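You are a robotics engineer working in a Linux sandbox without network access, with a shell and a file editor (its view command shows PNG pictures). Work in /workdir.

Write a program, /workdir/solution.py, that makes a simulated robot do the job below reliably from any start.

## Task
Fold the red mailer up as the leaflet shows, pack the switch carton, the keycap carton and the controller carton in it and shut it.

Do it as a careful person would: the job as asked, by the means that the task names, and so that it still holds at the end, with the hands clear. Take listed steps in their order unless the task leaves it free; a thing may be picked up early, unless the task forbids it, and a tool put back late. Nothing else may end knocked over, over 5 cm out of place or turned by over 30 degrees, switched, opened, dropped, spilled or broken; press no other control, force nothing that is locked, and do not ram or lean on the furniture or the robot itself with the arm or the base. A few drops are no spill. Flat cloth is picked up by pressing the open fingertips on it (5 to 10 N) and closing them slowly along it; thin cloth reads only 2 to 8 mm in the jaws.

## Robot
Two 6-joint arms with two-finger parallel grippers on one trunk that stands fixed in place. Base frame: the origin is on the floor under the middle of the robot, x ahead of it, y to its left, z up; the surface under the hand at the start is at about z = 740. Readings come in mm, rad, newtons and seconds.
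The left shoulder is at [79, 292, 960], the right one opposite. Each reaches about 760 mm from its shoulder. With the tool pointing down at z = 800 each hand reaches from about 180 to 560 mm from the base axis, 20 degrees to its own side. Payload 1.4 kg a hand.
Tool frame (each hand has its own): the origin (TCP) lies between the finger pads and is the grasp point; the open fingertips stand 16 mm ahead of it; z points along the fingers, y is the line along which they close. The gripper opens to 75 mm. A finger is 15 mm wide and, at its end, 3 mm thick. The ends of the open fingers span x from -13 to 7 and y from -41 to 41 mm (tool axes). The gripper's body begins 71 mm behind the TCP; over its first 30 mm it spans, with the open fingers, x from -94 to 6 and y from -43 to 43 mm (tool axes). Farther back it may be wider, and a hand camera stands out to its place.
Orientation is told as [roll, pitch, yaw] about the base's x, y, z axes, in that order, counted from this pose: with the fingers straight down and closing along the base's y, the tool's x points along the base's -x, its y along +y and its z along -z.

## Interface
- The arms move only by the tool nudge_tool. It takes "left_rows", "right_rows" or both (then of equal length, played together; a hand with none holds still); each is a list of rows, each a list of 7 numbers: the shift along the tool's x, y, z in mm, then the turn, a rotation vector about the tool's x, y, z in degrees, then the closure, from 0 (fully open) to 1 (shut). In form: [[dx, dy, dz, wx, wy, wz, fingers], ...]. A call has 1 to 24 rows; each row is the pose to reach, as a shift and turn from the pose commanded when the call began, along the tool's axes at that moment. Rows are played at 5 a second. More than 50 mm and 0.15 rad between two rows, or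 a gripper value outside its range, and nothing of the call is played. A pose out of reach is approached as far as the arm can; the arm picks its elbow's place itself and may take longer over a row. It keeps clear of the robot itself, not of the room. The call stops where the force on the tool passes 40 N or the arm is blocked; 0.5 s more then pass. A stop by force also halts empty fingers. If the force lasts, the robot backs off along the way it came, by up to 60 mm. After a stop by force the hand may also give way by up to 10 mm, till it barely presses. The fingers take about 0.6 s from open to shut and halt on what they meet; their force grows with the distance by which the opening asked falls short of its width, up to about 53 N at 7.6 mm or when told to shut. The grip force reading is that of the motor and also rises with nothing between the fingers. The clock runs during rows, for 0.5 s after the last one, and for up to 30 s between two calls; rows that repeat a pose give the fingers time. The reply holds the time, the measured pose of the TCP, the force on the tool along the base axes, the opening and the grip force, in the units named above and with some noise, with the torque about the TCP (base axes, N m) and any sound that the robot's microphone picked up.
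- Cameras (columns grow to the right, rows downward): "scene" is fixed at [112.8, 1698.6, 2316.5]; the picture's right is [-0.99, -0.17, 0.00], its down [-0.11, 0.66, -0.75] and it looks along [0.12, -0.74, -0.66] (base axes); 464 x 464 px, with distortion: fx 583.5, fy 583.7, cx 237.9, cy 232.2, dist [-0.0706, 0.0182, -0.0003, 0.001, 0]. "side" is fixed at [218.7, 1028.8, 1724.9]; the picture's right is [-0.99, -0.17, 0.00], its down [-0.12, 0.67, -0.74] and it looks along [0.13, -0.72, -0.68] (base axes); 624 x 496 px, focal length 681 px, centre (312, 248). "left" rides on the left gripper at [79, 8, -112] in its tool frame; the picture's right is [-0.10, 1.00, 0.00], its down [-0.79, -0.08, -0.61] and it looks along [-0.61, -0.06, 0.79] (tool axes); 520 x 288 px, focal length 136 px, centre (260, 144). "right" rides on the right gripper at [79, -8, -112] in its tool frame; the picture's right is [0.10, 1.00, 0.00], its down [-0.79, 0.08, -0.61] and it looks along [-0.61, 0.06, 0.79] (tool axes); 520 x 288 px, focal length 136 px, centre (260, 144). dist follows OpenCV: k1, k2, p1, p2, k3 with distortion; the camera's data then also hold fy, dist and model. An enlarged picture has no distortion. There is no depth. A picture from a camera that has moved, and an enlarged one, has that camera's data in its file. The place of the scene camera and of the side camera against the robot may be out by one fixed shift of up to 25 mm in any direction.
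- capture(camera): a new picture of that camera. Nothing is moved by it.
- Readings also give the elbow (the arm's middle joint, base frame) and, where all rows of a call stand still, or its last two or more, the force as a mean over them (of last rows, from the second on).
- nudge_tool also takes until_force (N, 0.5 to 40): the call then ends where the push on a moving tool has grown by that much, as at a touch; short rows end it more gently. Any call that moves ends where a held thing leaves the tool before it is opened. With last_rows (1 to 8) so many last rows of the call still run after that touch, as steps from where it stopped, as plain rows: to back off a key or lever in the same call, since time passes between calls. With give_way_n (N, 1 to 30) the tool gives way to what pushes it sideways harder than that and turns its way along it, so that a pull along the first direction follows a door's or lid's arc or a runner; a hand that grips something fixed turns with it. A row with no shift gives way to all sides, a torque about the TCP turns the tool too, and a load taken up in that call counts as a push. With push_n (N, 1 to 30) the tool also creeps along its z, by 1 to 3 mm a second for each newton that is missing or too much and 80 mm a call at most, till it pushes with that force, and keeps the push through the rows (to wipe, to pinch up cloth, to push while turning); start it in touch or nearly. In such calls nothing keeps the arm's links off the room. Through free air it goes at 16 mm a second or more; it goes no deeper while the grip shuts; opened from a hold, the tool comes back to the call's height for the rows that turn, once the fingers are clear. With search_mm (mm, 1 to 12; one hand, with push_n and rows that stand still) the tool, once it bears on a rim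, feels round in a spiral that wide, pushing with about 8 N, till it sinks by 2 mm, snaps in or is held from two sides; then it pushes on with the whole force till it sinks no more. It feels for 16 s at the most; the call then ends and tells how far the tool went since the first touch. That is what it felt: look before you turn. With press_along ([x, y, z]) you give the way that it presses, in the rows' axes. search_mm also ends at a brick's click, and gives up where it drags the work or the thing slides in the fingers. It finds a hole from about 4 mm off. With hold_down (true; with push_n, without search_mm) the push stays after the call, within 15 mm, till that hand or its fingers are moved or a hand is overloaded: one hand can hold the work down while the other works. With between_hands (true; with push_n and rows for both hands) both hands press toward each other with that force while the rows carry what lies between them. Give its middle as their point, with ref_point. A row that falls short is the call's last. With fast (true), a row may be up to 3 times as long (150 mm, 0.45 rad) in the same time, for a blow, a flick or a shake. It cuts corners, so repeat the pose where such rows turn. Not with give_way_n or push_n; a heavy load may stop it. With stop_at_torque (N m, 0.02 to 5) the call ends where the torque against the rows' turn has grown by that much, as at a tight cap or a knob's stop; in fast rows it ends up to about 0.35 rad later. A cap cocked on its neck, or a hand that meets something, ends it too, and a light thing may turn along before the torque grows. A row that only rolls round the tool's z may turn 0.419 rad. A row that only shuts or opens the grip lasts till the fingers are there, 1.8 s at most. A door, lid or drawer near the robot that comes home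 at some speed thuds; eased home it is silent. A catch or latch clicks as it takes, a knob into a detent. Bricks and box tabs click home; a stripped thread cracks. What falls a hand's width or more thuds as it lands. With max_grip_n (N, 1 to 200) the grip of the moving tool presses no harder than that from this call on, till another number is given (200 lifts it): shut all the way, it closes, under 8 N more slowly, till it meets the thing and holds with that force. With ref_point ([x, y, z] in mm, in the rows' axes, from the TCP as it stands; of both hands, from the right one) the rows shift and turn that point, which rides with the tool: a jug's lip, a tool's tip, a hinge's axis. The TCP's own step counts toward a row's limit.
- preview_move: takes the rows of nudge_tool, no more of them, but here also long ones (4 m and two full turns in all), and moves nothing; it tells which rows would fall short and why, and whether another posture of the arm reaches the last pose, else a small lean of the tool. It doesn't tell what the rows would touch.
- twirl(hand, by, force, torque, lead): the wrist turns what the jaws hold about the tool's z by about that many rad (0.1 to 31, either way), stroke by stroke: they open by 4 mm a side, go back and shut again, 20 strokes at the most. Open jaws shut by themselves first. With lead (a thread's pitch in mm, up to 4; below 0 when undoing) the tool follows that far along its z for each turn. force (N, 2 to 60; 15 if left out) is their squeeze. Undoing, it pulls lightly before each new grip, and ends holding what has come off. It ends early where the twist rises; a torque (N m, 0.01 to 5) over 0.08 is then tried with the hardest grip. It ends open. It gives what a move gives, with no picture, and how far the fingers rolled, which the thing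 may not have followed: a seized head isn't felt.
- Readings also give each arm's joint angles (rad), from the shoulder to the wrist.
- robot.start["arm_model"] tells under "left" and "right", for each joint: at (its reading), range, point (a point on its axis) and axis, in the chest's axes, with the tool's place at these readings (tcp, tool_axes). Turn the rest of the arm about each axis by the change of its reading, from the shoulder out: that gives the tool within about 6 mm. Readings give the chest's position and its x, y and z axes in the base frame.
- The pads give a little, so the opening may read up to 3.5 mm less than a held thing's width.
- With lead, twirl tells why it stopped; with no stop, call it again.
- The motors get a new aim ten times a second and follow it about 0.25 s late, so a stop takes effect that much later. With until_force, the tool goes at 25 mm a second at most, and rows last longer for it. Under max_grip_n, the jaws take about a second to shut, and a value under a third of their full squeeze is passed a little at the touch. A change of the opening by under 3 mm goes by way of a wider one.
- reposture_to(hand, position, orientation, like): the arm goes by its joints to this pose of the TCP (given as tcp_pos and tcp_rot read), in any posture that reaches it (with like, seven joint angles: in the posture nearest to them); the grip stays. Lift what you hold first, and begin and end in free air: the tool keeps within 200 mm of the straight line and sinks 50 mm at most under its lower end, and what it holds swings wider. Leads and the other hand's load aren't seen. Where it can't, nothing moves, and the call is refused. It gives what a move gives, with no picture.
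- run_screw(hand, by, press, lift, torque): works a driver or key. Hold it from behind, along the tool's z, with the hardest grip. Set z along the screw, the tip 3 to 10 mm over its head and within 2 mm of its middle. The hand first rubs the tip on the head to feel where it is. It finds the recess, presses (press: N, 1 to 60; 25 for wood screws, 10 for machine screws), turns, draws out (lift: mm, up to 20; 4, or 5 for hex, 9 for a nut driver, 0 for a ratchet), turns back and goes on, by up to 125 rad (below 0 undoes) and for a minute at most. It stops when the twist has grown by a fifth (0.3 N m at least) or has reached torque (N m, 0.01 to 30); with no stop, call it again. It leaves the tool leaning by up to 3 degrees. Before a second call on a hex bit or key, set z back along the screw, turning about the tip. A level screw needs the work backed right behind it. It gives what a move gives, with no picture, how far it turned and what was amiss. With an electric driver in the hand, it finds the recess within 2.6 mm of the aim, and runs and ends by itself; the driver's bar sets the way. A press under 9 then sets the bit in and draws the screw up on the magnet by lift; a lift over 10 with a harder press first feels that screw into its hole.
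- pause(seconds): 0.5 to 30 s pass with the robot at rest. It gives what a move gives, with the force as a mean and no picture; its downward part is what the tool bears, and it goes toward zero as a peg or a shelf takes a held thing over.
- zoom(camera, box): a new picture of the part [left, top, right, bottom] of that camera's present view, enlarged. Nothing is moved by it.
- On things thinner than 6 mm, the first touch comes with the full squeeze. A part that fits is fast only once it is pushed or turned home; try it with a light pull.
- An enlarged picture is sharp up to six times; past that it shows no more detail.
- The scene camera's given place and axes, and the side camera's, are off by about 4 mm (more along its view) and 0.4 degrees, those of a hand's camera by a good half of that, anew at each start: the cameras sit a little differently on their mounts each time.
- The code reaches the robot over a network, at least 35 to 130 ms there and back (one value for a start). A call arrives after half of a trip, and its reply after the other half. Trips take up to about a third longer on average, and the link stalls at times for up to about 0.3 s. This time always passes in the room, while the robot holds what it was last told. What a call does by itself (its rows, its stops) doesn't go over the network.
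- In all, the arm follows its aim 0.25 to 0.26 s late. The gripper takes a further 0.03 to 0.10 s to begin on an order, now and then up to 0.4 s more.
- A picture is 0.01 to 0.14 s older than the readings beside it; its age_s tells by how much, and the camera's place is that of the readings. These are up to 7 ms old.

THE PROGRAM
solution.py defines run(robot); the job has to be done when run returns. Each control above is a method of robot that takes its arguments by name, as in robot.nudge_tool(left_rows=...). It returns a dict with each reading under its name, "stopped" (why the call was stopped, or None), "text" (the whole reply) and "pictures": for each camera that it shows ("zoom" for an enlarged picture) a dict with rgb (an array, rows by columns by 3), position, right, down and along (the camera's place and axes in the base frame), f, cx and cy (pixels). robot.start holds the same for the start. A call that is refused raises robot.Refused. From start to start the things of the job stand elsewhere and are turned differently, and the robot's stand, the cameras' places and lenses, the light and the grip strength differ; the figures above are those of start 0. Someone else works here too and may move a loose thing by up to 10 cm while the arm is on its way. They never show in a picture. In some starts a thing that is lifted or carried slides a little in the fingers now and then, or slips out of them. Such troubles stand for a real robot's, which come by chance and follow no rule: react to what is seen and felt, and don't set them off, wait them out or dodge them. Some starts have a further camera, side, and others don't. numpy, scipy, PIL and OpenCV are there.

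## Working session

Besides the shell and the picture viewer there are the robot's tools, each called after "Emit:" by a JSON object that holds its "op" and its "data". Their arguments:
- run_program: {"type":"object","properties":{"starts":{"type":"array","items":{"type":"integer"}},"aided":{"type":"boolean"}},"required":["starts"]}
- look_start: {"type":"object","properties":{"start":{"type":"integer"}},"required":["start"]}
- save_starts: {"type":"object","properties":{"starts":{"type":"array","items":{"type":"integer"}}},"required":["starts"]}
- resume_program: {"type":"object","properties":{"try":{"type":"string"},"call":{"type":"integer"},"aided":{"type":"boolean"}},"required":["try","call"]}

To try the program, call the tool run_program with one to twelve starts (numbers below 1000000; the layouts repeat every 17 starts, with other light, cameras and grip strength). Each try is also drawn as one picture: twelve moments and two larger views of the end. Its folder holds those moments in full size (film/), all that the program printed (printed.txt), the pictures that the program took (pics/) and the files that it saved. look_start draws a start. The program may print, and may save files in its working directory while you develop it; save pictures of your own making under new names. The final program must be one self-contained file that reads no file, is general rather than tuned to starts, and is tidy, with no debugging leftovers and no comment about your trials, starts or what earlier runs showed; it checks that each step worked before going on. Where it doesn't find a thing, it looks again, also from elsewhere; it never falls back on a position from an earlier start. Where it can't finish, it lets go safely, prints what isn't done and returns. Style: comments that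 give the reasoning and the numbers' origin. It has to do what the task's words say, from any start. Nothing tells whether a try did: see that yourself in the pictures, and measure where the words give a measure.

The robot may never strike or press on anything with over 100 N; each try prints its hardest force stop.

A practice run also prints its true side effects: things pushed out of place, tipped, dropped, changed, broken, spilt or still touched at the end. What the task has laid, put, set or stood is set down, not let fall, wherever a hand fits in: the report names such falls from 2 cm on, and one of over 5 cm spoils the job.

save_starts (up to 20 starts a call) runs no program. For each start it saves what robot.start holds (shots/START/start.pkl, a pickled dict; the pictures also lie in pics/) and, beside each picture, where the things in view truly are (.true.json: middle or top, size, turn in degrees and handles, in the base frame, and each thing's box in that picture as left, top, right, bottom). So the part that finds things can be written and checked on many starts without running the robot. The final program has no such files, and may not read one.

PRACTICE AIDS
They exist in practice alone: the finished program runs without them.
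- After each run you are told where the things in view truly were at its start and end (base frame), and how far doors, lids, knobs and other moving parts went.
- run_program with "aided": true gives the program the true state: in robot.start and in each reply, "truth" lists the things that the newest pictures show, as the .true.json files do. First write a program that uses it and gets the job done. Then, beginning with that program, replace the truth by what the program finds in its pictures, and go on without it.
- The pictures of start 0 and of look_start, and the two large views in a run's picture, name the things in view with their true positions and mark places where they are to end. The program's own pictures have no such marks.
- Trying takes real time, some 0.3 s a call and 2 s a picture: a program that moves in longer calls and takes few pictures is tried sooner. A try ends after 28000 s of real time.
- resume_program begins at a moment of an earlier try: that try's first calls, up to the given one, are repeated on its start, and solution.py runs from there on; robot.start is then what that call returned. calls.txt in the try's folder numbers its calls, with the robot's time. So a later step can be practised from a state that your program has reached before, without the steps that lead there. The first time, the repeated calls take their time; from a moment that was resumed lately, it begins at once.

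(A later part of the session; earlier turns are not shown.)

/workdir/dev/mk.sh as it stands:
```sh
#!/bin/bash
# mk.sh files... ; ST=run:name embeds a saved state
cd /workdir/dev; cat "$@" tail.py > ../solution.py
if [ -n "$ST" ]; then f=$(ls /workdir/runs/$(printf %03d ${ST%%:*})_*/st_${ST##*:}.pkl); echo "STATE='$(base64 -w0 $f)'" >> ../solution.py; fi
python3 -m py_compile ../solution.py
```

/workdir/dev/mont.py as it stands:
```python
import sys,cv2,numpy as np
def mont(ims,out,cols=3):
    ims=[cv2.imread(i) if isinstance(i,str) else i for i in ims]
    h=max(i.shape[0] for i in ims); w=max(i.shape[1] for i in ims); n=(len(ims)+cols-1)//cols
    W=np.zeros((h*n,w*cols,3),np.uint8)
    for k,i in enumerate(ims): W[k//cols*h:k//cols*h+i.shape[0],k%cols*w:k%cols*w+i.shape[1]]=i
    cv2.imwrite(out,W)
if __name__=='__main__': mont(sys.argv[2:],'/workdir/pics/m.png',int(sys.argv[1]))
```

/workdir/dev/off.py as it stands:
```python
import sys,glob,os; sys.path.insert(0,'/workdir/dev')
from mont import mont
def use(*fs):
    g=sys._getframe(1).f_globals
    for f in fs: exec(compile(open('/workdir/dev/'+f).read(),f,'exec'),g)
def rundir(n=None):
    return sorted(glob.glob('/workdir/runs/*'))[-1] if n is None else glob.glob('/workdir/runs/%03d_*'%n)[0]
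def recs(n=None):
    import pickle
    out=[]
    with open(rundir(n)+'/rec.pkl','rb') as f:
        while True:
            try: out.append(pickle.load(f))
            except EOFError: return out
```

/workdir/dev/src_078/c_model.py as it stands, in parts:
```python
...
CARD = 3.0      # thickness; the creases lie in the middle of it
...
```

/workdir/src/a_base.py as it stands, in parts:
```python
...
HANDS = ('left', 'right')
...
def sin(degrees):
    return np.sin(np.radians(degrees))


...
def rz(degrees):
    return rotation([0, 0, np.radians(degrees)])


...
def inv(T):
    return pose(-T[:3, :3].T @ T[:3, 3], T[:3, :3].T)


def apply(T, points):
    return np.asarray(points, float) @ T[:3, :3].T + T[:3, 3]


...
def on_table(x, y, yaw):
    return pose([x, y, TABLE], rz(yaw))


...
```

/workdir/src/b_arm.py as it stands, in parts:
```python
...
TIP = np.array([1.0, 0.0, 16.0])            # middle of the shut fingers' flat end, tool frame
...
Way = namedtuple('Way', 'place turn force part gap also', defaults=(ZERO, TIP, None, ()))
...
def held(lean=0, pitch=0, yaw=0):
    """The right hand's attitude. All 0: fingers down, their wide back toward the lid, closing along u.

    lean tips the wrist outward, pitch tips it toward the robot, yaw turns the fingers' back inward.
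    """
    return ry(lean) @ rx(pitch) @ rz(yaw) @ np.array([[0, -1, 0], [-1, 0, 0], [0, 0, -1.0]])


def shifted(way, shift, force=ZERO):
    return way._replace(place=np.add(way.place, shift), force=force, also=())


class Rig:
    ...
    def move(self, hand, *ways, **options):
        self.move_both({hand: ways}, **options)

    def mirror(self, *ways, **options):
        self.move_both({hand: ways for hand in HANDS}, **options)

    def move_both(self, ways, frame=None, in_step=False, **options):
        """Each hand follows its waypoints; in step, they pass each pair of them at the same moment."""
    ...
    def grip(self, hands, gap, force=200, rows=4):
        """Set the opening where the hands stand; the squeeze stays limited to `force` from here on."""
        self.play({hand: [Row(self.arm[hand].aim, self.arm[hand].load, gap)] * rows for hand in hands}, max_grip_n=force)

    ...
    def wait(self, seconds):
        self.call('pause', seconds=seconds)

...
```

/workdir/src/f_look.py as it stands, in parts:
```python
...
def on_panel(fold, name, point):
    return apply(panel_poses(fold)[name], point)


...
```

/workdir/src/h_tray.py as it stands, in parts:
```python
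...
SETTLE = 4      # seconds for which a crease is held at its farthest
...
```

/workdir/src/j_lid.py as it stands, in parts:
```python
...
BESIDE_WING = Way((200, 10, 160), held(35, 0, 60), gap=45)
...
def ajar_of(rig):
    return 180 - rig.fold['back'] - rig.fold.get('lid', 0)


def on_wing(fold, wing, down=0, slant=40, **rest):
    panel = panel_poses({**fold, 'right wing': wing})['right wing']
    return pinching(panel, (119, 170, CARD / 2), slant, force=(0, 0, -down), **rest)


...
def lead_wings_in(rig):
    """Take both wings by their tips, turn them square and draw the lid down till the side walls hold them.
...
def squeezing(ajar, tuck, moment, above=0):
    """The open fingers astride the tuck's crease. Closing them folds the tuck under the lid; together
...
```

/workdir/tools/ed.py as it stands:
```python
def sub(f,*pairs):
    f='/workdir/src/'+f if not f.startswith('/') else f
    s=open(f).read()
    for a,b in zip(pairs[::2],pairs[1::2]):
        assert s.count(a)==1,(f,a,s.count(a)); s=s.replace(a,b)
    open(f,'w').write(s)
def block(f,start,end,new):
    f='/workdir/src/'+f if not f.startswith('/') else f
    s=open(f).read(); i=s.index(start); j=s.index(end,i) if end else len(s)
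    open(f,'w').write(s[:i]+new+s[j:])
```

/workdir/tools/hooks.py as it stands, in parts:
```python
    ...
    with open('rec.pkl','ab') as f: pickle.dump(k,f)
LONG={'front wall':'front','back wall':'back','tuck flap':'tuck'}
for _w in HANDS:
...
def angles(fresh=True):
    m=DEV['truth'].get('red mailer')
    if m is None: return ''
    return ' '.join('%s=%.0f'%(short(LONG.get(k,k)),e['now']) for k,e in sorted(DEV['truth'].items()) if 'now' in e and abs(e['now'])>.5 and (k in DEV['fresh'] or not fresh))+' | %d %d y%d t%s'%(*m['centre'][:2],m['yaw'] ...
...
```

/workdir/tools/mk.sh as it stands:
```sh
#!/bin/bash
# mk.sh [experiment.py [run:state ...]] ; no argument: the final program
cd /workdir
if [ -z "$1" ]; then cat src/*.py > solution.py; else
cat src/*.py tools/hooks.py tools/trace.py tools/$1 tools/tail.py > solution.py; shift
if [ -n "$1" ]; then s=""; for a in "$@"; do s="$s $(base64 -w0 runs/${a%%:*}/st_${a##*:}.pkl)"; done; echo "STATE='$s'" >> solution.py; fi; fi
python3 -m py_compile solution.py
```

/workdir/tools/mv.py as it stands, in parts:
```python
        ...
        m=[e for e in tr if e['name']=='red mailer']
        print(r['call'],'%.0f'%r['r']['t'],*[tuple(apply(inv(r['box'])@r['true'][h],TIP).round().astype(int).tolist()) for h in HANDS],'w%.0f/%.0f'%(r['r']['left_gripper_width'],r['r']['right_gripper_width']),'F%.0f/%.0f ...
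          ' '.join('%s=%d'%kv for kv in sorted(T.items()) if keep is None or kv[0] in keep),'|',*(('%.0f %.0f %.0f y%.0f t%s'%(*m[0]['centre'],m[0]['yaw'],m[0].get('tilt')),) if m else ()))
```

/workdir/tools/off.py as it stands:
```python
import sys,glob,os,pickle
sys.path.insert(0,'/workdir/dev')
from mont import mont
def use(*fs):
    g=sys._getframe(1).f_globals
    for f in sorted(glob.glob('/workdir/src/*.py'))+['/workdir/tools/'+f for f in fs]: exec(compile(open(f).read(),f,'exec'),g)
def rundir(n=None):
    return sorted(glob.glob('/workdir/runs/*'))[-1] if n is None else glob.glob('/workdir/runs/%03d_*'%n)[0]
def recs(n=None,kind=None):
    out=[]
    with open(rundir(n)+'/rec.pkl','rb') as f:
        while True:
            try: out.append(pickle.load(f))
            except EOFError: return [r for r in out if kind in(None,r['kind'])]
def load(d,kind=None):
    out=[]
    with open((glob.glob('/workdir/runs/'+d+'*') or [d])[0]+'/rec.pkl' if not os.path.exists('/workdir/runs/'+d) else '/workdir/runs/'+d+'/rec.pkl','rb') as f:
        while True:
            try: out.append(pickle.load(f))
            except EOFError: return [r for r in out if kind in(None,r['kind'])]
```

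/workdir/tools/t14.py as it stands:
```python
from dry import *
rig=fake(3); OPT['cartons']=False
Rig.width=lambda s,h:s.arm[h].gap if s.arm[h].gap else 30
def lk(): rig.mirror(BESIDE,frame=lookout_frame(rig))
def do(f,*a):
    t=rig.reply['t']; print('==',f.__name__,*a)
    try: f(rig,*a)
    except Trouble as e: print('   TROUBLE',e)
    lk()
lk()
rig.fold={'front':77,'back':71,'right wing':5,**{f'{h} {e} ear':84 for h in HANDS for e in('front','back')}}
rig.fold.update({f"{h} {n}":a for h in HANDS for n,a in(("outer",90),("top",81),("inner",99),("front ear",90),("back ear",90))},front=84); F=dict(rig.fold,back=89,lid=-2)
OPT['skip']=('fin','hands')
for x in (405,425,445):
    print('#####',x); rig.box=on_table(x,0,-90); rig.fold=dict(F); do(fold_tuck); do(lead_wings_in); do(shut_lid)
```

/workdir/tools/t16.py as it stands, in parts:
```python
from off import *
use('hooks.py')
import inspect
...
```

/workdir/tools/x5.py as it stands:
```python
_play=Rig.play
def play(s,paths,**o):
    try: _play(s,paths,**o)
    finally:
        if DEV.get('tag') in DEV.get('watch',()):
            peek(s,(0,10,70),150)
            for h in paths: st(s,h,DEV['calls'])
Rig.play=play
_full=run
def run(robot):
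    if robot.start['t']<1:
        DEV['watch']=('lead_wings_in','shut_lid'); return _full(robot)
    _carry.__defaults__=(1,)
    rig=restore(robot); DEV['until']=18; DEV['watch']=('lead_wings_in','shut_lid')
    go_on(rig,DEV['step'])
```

```bash
cd /workdir; cat > tools/lidv.py <<'EOF'
from off import *
use('hooks.py')
d=sys.argv[1]; a,b=(int(sys.argv[2]),int(sys.argv[3])) if len(sys.argv)>2 else (0,9999)
for r in load(d,'move'):
    if not a<=r['call']<=b: continue
    T={e['name'].replace('red mailer ',''):e for e in r['r'].get('truth',[])}
    m=T.get('red mailer')
    if m: B=on_table(*m['centre'][:2],m['yaw'])
    o=[]
    for k,n in(('left lid wing','lw'),('right lid wing','rw')):
        if k in T:
            c=apply(inv(B),T[k]['centre']); w=T[k]['now']
            o.append('%s=%.1f a%.1f'%(n,w,np.degrees(np.arctan2(c[2]-60,50.5-c[1])+np.arctan2(24.3*sin(w),48.3))))
    o+=['%s=%.0f'%(k.split()[0],T[k]['now']) for k in('back wall','lid','tuck flap','front wall') if k in T]
    print(r['call'],*['%s'%(tuple(apply(inv(B)@r['true'][h],TIP).round().astype(int).tolist()),) for h in HANDS],'w%.0f/%.0f'%(r['r']['left_gripper_width'],r['r']['right_gripper_width']),
      'F',*[tuple((B[:3,:3].T@r['r'][h+'_force']).round().astype(int).tolist()) for h in HANDS],*o,'|',*(('%.0f %.0f y%.0f t%s'%(*m['centre'][:2],m['yaw'],m.get('tilt')),) if m else ()))
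EOF
cd tools; python3 lidv.py 084_start13; python3 lidv.py 080_start0 331 345; cd ..; python3 dev/mont.py 3 runs/084_start13/pics/{322,324,326,328,332,334}_zoom.png
```

```text
272 (-118, 54, 117) (120, 50, 120) w45/45 F (0, 1, 1) (-1, -1, 0) lw=-1.1 a92.3 rw=2.2 a94.0 lid=1 | 441 0 y-90 t0
274 (-118, 53, 115) (121, 50, 117) w2/2 F (-1, 0, 1) (0, 0, 0) lw=0.7 a93.2 rw=1.4 a93.6 lid=2 | 441 0 y-90 t0
276 (-79, 13, 115) (85, 14, 116) w2/2 F (0, 0, 1) (1, -1, 2) lw=90.4 a97.0 rw=90.2 a95.8 lid=2 tuck=48 | 442 2 y-91 t0
278 (-79, -12, 91) (84, -11, 92) w2/2 F (0, 1, 3) (0, 0, 4) lw=90.2 a65.1 rw=90.1 a65.7 | 441 2 y-91 t0
280 (-80, -12, 90) (84, -11, 92) w3/3 F (-1, 0, 3) (0, 1, 2) lw=90.1 a65.1 rw=89.7 a65.0 | 441 2 y-91 t0
282 (-79, -13, 87) (83, -13, 88) w3/2 F (-1, 2, 2) (0, 0, 4) lw=90.6 a62.8 rw=90.3 a62.7 | 440 2 y-91 t0
284 (0, 19, 122) (83, -13, 88) w0/2 F (1, 2, 1) (0, 1, 5) lw=85.4 a62.7 rw=90.2 a62.7 lid=29 tuck=46 front=84 | 440 2 y-91 t0
285 (-1, 17, 121) (83, -13, 88) w0/2 F (1, 5, 1) (0, 0, 4) lw=85.4 a62.7 rw=90.3 a62.7 lid=30 tuck=46 front=84 | 440 2 y-91 t0
287 (-1, 47, 118) (120, 17, 106) w0/0 F (1, 1, 0) (0, 1, 1) lw=52.6 a78.7 rw=43.9 a79.3 back=91 lid=12 tuck=45 | 402 6 y-95 t0
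289 (6, 46, 117) (150, -21, 4) w0/0 F (0, 1, 0) (-1, 2, 0) lw=51.8 a79.0 rw=52.5 a77.6 back=91 lid=13 tuck=45 | 402 13 y-94 t0
291 (6, 42, 98) (149, -14, 4) w0/0 F (0, 1, 3) (0, 0, 1) lw=50.7 a75.3 rw=51.1 a75.8 back=91 lid=16 tuck=47 | 379 14 y-88 t0
294 (15, 61, 177) (149, -15, 3) w0/0 F (2, 3, 0) (-1, 1, 0) lw=50.4 a76.1 rw=51.2 a76.7 back=91 lid=14 tuck=47 front=84 | 379 14 y-88 t0
296 (15, 61, 177) (130, 23, 167) w0/0 F (0, -1, 0) (1, -2, -1) lw=50.4 a76.1 rw=51.2 a76.7 back=91 lid=14 tuck=47 | 379 14 y-88 t0
298 (-226, 36, 149) (256, 21, 150) w0/0 F (0, 1, 0) (0, 1, 0) lw=50.4 a76.1 rw=51.2 a76.7 | 379 14 y-88 t0
331 (-118, 57, 118) (106, 56, 121) w45/46 F (0, 3, -1) (1, 5, -1) lw=-0.4 a108.0 rw=3.6 a106.6 lid=-0 | 436 -6 y-88 t0
332 (-118, 57, 122) (106, 56, 122) w2/2 F (-1, -1, 0) (0, -1, 0) lw=-1.8 a105.6 rw=3.9 a106.5 lid=-1 | 436 -6 y-88 t0
333 (-88, 25, 123) (77, 28, 124) w2/2 F (-2, -1, 0) (1, -2, 2) lw=90.5 a109.9 rw=90.0 a110.1 lid=0 tuck=50 | 437 -5 y-89 t0
334 (-87, -5, 110) (77, -1, 110) w2/2 F (0, 1, 5) (1, -1, 3) lw=90.8 a80.9 rw=90.3 a81.0 | 436 -6 y-89 t0
335 (-88, -5, 110) (76, -2, 109) w3/3 F (-1, 0, 4) (0, -1, 5) lw=90.4 a80.2 rw=90.2 a80.3 | 436 -6 y-89 t0
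336 (-85, -19, 96) (76, -14, 95) w3/3 F (-1, -1, 6) (0, -1, 6) lw=91.2 a65.6 rw=90.4 a65.8 | 436 -6 y-89 t0
337 (-19, -14, 168) (77, -16, 95) w26/3 F (-1, -1, 0) (-1, 0, 5) lw=84.3 a64.9 rw=90.3 a65.1 back=91 lid=27 tuck=46 front=85 | 437 -6 y-89 t0
338 (-18, -8, 151) (77, -16, 95) w29/3 F (0, 4, 4) (0, 0, 2) lw=84.3 a64.9 rw=90.3 a65.1 lid=27 tuck=46 front=85 | 437 -6 y-89 t0
339 (-19, -6, 150) (78, -70, 102) w29/14 F (0, 0, 3) (0, 1, -3) lw=84.2 a65.6 rw=81.7 a65.5 lid=26 tuck=52 front=85 | 436 -6 y-89 t0
340 (-17, -17, 138) (106, -37, 104) w29/0 F (-2, 2, 5) (0, -3, 0) lw=85.2 a62.6 rw=82.5 a62.5 lid=29 tuck=88 front=85 | 436 -6 y-89 t0
341 (-16, -19, 138) (87, -24, 60) w29/0 F (0, 3, 5) (-1, 0, 20) lw=85.4 a62.6 rw=82.9 a62.6 lid=30 tuck=86 front=85 | 436 -6 y-89 t0
342 (-4, -10, 116) (87, -24, 59) w35/0 F (2, 2, 4) (1, 0, 20) lw=85.3 a62.9 rw=82.6 a62.9 lid=29 tuck=131 front=85 | 434 -5 y-88 t0
343 (-3, -6, 107) (87, -24, 59) w40/0 F (1, 3, 5) (-1, 1, 20) lw=85.5 a61.4 rw=83.2 a61.4 lid=30 tuck=144 front=85 | 434 -5 y-88 t0
344 (-1, -12, 89) (87, -24, 59) w61/0 F (-3, -1, 16) (2, 0, 20) lw=81.0 a68.0 rw=80.0 a68.0 back=91 lid=25 tuck=106 front=85 | 434 -5 y-88 t0
```

View /workdir/pics/m.png

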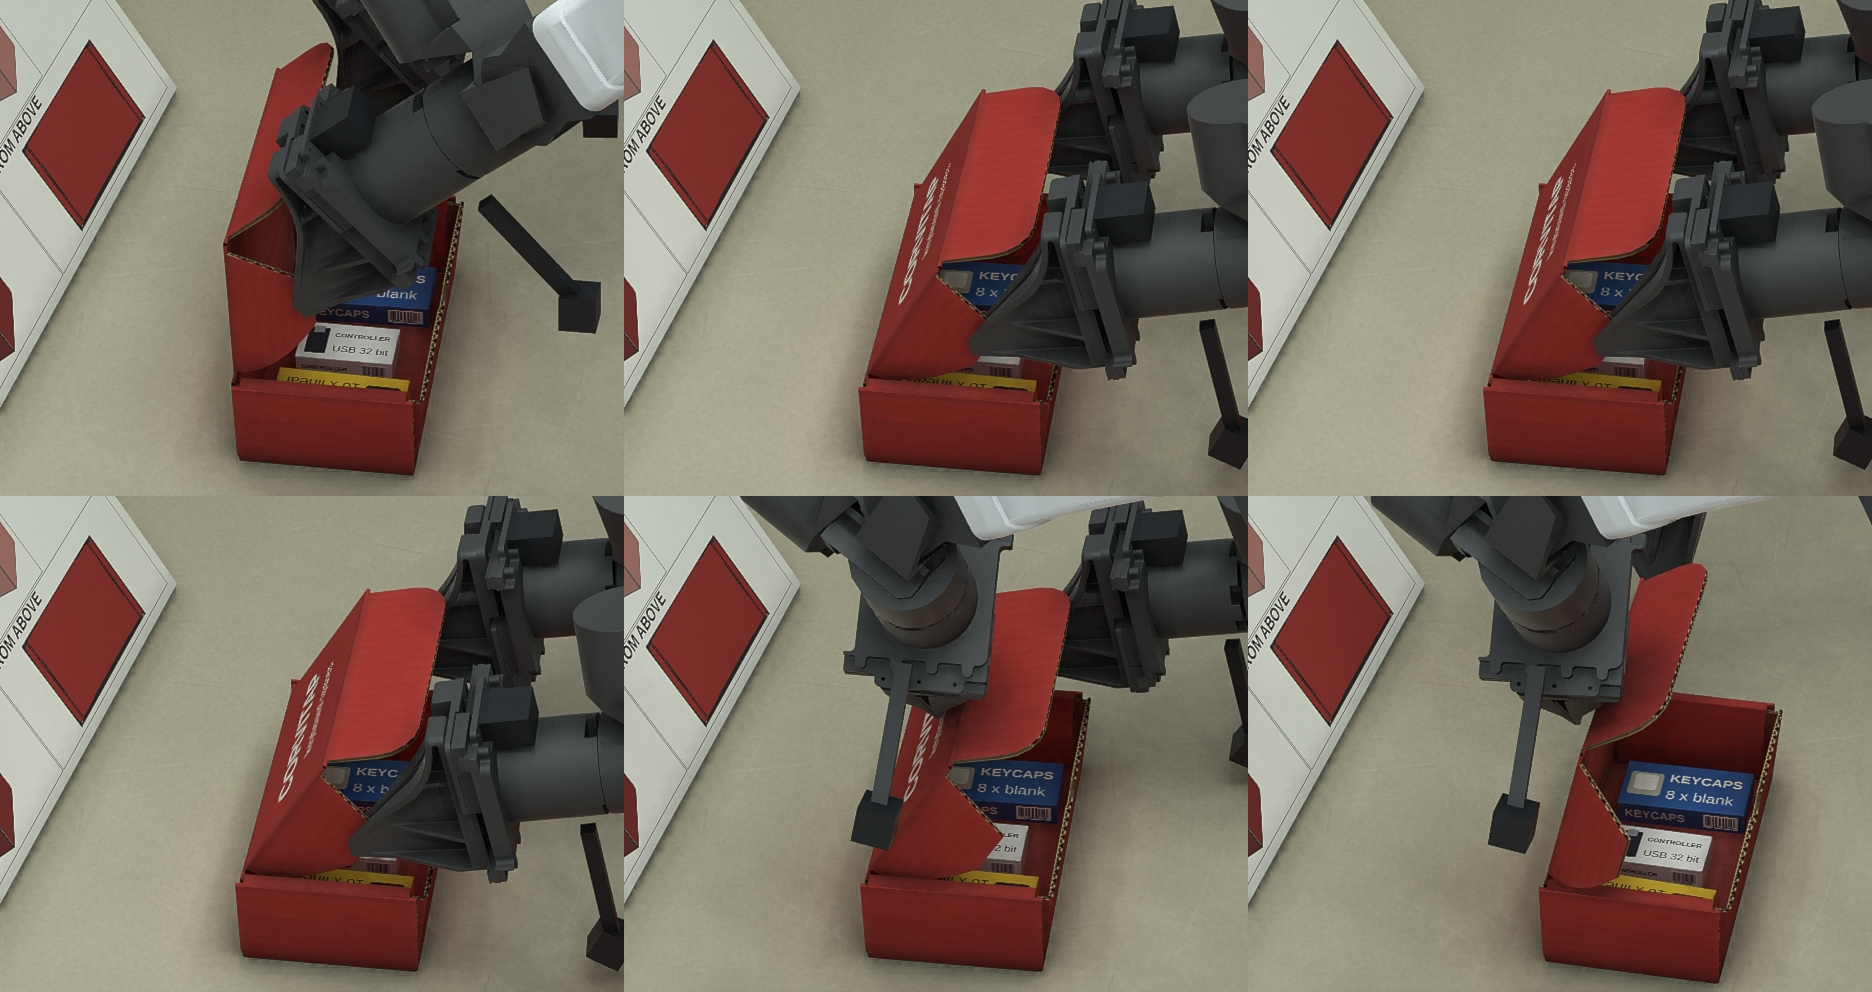

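```bash
cd /workdir/tools; cat > /tmp/e.py <<'EOF'
from ed import *
block('j_lid.py','def lead_wings_in(','def squeezing(','''def lead_wings_in(rig):
    """Take both wings by their tips, turn them square and draw the lid down till the side walls hold them.

    The walls catch the wings at 62 degrees. The left hand then takes the lid over: it lays its fingers
    across the tuck's crease and presses the lid on to 40 degrees, where the wings' friction keeps it.
    """
    start, leaning = ajar_of(rig), rig.fold['back']
    wings = {hand: rig.fold.get(f'{hand} wing', 0) for hand in HANDS}

    def carried(ajar, wing=91, down=0, **rest):
        # Below 64 degrees the hands cannot turn with the lid, as their cameras would meet the table.
        back = np.interp(ajar, [start - 20, start], [90, leaning])
        return on_wing({'back': back, 'lid': 180 - ajar - back}, wing, down, 40 + max(0, 64 - ajar), **rest)

    def on_ridge(ajar, force=0, above=0):
        return Way(on_panel({'back': 90, 'lid': 90 - ajar}, 'tuck', (40, 209.6, CARD / 2)) + [0, 0, 3 + above],
                   rz(40) @ held(0, 70), (0, -0.2 * force, -force), (6, 0, -8))

    let_go = [carried(50, out=out, gap=14) for out in (0, 18, 36)] + [Way((140, -65, 130), rz(25) @ held(0, 70), gap=0)]
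    rig.move_both({hand: [BESIDE_WING, *[carried(start, wings[hand], out=out) for out in (55, 25, 0)]] for hand in HANDS})
    rig.grip(HANDS, 0, 35)
    rig.move_both({hand: [carried(*step, 2) for step in np.linspace((start, wings[hand]), (max(start, 82), 91), 6)[1:]]
                   for hand in HANDS}, in_step=True)
    rig.mirror(*[carried(ajar, down=3) for ajar in (80, 74, 69, 64)])
    rig.grip(HANDS, 0, 12, 2)
    rig.mirror(*[carried(ajar, down=4) for ajar in (59, 54, 50, 50)])
    rig.move('left', *let_go, shifted(on_ridge(56), (70, -30, 45)), on_ridge(56, 0, 30), on_ridge(56, 0, 10),
             on_ridge(55, 1), on_ridge(53, 4))
    rig.move('right', *let_go, max_grip_n=200)
    rig.move('left', *[on_ridge(ajar, 4) for ajar in (49, 45, 41, 40)])
    rig.wait(SETTLE)
    rig.move('left', on_ridge(40), on_ridge(42, 0, 15), on_ridge(42, 0, 40), shifted(on_ridge(42), (90, -20, 60)))
    rig.fold.update({'back': 90, 'lid': 46, 'left wing': 88, 'right wing': 88})


''')
EOF
cp /tmp/e.py e_tmp.py; python3 e_tmp.py; python3 t14.py | head -24; ./mk.sh x5.py 083_start13:15
```

```text
##### 405
== fold_tuck
== lead_wings_in
   lead_wings_in:69 [16 rows] LINKS m5/m5 24@15
   lead_wings_in:74 [18 rows] l.j3 0@8, CMD l.wrist-shoulder 59@8, CMD l.fore-shoulder 53@8
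   lead_wings_in:76 [9 rows] r.j3 0@8, CMD r.wrist-shoulder 59@8, CMD r.fore-shoulder 53@8
   lk:4 [11 rows] r.j3 6@0, CMD r.wrist-shoulder 74@0, CMD r.fore-shoulder 67@0
== shut_lid
   shut_lid:105 [5 rows] l.rail-tuck 2@4
   shut_lid:106 [10 rows] l.rail-tuck -1@9, l.rail-lid -1@8
   shut_lid:108 [4 rows] l.rail-lid -1@1, l.rail-tuck -1@1
##### 425
== fold_tuck
== lead_wings_in
   lead_wings_in:74 [18 rows] l.j3 4@8, CMD l.fore-shoulder 70@8
   lead_wings_in:76 [9 rows] r.j3 4@8, CMD r.fore-shoulder 70@8
== shut_lid
   shut_lid:105 [5 rows] l.rail-tuck 2@4
   shut_lid:106 [10 rows] l.rail-tuck -1@9, l.rail-lid -1@8
   shut_lid:108 [4 rows] l.rail-lid -1@1, l.rail-tuck -1@1
##### 445
== fold_tuck
== lead_wings_in
== shut_lid
```

```bash
cd /workdir/tools; sed -i 's/Way((140, -65, 130), rz(25) @ held(0, 70), gap=0)/Way((135, -55, 135), rz(20) @ held(0, 55), gap=0)/; s/shifted(on_ridge(56), (70, -30, 45))/shifted(on_ridge(56), (70, -5, 45))/; s/shifted(on_ridge(42), (90, -20, 60))/shifted(on_ridge(42), (90, 10, 60))/' ../src/j_lid.py; python3 t14.py | grep -v "shut_lid"; ./mk.sh x5.py 083_start13:15
```

```text
##### 405
== fold_tuck
== lead_wings_in
   lead_wings_in:69 [16 rows] LINKS m5/m5 24@15
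##### 425
== fold_tuck
== lead_wings_in
##### 445
== fold_tuck
== lead_wings_in
```

Emit:
{"op": "resume_program", "data": {"try": "083_start13", "call": 271, "aided": true}}

```text
start 13: the program ran to its end; ended at 614 s after 40 calls; force stops 0; side effects: none; picture: runs/085_start13/film.png
truly, at the start (base frame, mm): red mailer middle [303.0, 30.0, 741.0], turned -76.0 degrees; switch carton middle [605.0, 250.0, 749.0], turned 71.0 degrees; red mailer inside top [307.0, 31.0, 743.0], turned -76.0 degrees; keycap carton middle [465.0, -274.0, 748.0], turned 127.0 degrees; controller carton middle [263.0, -231.0, 748.0], turned -102.0 degrees; red mailer right inner wall middle [349.0, -150.0, 741.0], turned to -0.0 degrees (shut 90.0, open 0.0); red mailer right wall top middle [341.0, -120.0, 741.0], turned to -0.0 degrees (shut 90.0, open 0.0); red mailer right outer wall middle [333.0, -89.0, 741.0], turned to -0.0 degrees (shut 90.0, open 0.0); red mailer right front ear middle [254.0, -98.0, 741.0], turned to -0.0 degrees (shut 90.0, open 0.0); red mailer right back ear middle [407.0, -59.0, 741.0], turned to 0.0 degrees (shut 90.0, open 0.0); red mailer left outer wall middle [273.0, 149.0, 741.0], turned to -0.0 degrees (shut 90.0, open 0.0); red mailer left back ear middle [352.0, 159.0, 741.0], turned to 0.0 degrees (shut 90.0, open 0.0); red mailer left wall top middle [265.0, 180.0, 741.0], turned to -0.0 degrees (shut 90.0, open 0.0); red mailer left inner wall middle [257.0, 211.0, 741.0], turned to -0.0 degrees (shut 90.0, open 0.0); red mailer back wall middle [381.0, 50.0, 741.0], turned to -0.0 degrees (shut 90.0, open 0.0); red mailer left front ear middle [199.0, 120.0, 741.0], turned to -0.0 degrees (shut 90.0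, open 0.0)
truly, at the end (base frame, mm): red mailer middle [436.0, 3.0, 741.0], turned -86.0 degrees; switch carton middle [431.0, 56.0, 752.0], turned 2.0 degrees; red mailer inside top [440.0, 3.0, 743.0], turned -86.0 degrees; keycap carton middle [437.0, -51.0, 751.0], turned -175.0 degrees; controller carton middle [438.0, 6.0, 751.0], turned -177.0 degrees; red mailer left wall top middle [429.0, 93.0, 800.0], turned to 79.4 degrees (shut 90.0, open 0.0); red mailer right wall top middle [442.0, -87.0, 799.0], turned to 92.6 degrees (shut 90.0, open 0.0); red mailer left outer wall middle [429.0, 96.0, 771.0], turned to 89.6 degrees (shut 90.0, open 0.0); red mailer right front ear middle [410.0, -90.0, 771.0], turned to 89.4 degrees (shut 90.0, open 0.0); red mailer left front ear middle [398.0, 90.0, 771.0], turned to 89.4 degrees (shut 90.0, open 0.0); red mailer right outer wall middle [442.0, -91.0, 771.0], turned to 89.6 degrees (shut 90.0, open 0.0); red mailer left inner wall middle [430.0, 89.0, 773.0], turned to 99.8 degrees (shut 90.0, open 0.0); red mailer left lid wing middle [431.0, 85.0, 776.0], turned to 88.9 degrees (shut 90.0, open 0.0); red mailer right inner wall middle [442.0, -84.0, 771.0], turned to 87.8 degrees (shut 90.0, open 0.0); red mailer lid middle [436.0, 3.0, 797.0], turned to 91.4 degrees (shut 90.0, open 0.0); red mailer front wall middle [381.0, -1.0, 770.0], turned to 84.4 degrees (shut 90.0, open 0.0)
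truly, parts that move: red mailer right inner wall turns from 90 (shut) to 0 (open) degrees: -0 at the start, -0 to 99.5 on the way, 87.8 at the end; red mailer right wall top turns from 90 (shut) to 0 (open) degrees: -0 at the start, -0 to 92.7 on the way, 92.6 at the end; red mailer right outer wall turns from 90 (shut) to 0 (open) degrees: -0 at the start, -0 to 89.6 on the way, 89.6 at the end; red mailer right front ear turns from 90 (shut) to 0 (open) degrees: -0 at the start, -0 to 89.4 on the way, 89.4 at the end; red mailer right back ear turns from 90 (shut) to 0 (open) degrees: 0 at the start, 0 to 89.5 on the way, 89.5 at the end; red mailer left outer wall turns from 90 (shut) to 0 (open) degrees: -0 at the start, -0 to 89.6 on the way, 89.6 at the end; red mailer left back ear turns from 90 (shut) to 0 (open) degrees: 0 at the start, 0 to 0 on the way, 0 at the end; red mailer left wall top turns from 90 (shut) to 0 (open) degrees: -0 at the start, -0 to 79.4 on the way, 79.4 at the end
```

```bash
cd /workdir/tools; python3 lidv.py 085_start13; grep -v "^    [0-9]" ../runs/085_start13/log.txt | cut -c1-200; ls ../runs/085_start13/pics | grep png | tr '\n' ' '
```

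```text
272 (-117, 54, 118) (119, 52, 121) w45/45 F (0, 1, 2) (-1, 0, 0) lw=-1.1 a92.3 rw=2.2 a94.0 lid=1 tuck=49 | 441 0 y-90 t0
274 (-117, 54, 115) (120, 50, 117) w2/2 F (-1, -1, 0) (0, -1, 0) lw=0.3 a94.2 rw=1.8 a93.8 lid=1 | 440 1 y-90 t0
276 (-78, 13, 115) (86, 14, 117) w2/2 F (0, -1, 1) (1, -1, 0) lw=90.6 a97.0 rw=89.9 a95.8 lid=2 tuck=49 | 442 2 y-91 t0
278 (-79, -10, 92) (83, -11, 95) w2/2 F (1, 2, 4) (-1, 0, 2) lw=90.0 a68.3 rw=90.8 a67.0 | 441 2 y-90 t0
280 (-80, -9, 92) (83, -10, 95) w2/3 F (0, 0, 3) (0, 1, 4) lw=89.7 a67.5 rw=90.7 a66.8 lid=25 | 440 2 y-90 t0
282 (-78, -12, 86) (82, -14, 89) w3/3 F (1, 1, 5) (0, 0, 6) lw=90.9 a63.0 rw=91.6 a62.4 lid=29 | 440 2 y-90 t0
284 (-23, 12, 146) (82, -13, 88) w0/3 F (-3, -1, 6) (0, 2, 3) lw=85.4 a62.1 rw=91.2 a62.7 back=91 lid=29 tuck=43 front=84 | 441 2 y-91 t0
286 (-23, 12, 146) (137, -56, 135) w0/0 F (-2, -1, 7) (-2, 1, -1) lw=85.4 a62.1 rw=85.4 a62.6 back=91 lid=30 tuck=43 | 441 2 y-91 t0
288 (-24, -18, 117) (135, -60, 135) w0/0 F (0, -1, 5) (0, 1, 0) lw=88.0 a38.2 rw=88.0 a38.2 lid=54 tuck=43 front=84 | 445 -1 y-91 t0
291 (-115, 8, 185) (134, -59, 135) w0/0 F (1, 2, 0) (0, 0, 0) lw=87.2 a53.9 rw=87.2 a53.9 lid=38 tuck=43 | 442 0 y-90 t0
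293 (-241, -33, 149) (240, -32, 150) w0/0 F (0, -4, 0) (0, -1, 1) lw=87.2 a53.9 rw=87.2 a53.9 tuck=43 | 442 0 y-90 t0
296 (0, -23, 167) (95, -19, 58) w62/0 F (-1, -3, 0) (-2, 1, 18) lw=87.2 a53.9 rw=86.9 a53.9 back=91 lid=38 tuck=43 front=84 | 442 1 y-90 t0
298 (-3, -28, 96) (94, -20, 58) w37/0 F (1, -3, 5) (-1, 2, 18) lw=88.1 a34.0 rw=88.1 a34.1 lid=58 tuck=98 front=84 | 442 1 y-90 t0
300 (-5, -35, 72) (94, -19, 58) w40/0 F (-2, -3, 6) (0, 2, 20) lw=88.5 a19.3 rw=88.5 a19.3 lid=74 tuck=99 front=84 | 444 0 y-91 t0
302 (-9, -38, 59) (94, -21, 58) w60/0 F (-2, -2, 12) (-1, 1, 18) lw=88.9 a1.0 rw=88.8 a1.2 lid=91 tuck=88 front=84 | 436 3 y-86 t0
305 (-4, -39, 116) (94, -21, 58) w60/0 F (0, -1, -1) (0, 1, 20) lw=88.9 a1.0 rw=87.7 a1.2 lid=91 tuck=88 front=84 | 436 3 y-86 t0
307 (-4, -40, 116) (118, -34, 168) w60/0 F (0, -1, 0) (0, -2, -1) lw=88.9 a1.0 rw=87.8 a1.2 back=91 lid=91 tuck=88 front=84 | 436 3 y-86 t0
309 (-237, -10, 149) (242, -43, 150) w0/0 F (0, 3, 0) (0, 1, 1) lw=88.9 a1.0 rw=87.8 a1.2 lid=91 | 436 3 y-86 t0
lead_wings_in  c292 t582 
look  c295 t586 [0.045] @442 -1 -90 err 0 -1 -0.4 | lid=39/38? tuck=42/43 lw=86/87 rw=87/87
   = st 16 call 293
shut_lid  c308 t610 
look  c311 t614 [0.005] @436 1 -87 err -0 -2 -0.7 | lid=92/91 tuck=85/88? lw=86/89 rt=74/93 ri=100/88 rw=87/88?
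   = st 17 call 309
real time 75.68 cpu 5.06
319_zoom.png 321_zoom.png 323_zoom.png 325_zoom.png 327_zoom.png 329_zoom.png 331_zoom.png 334_zoom.png 336_zoom.png 339_zoom.png 341_left.png 342_right.png 344_zoom.png 346_zoom.png 348_zoom.png 350_zoom.png 354_zoom.png 356_zoom.png 358_left.png 359_right.png 
```

```bash
cd /workdir; python3 dev/mont.py 3 runs/085_start13/pics/{336,339,346,348,350,356}_zoom.png
```

```text
(no output)
```

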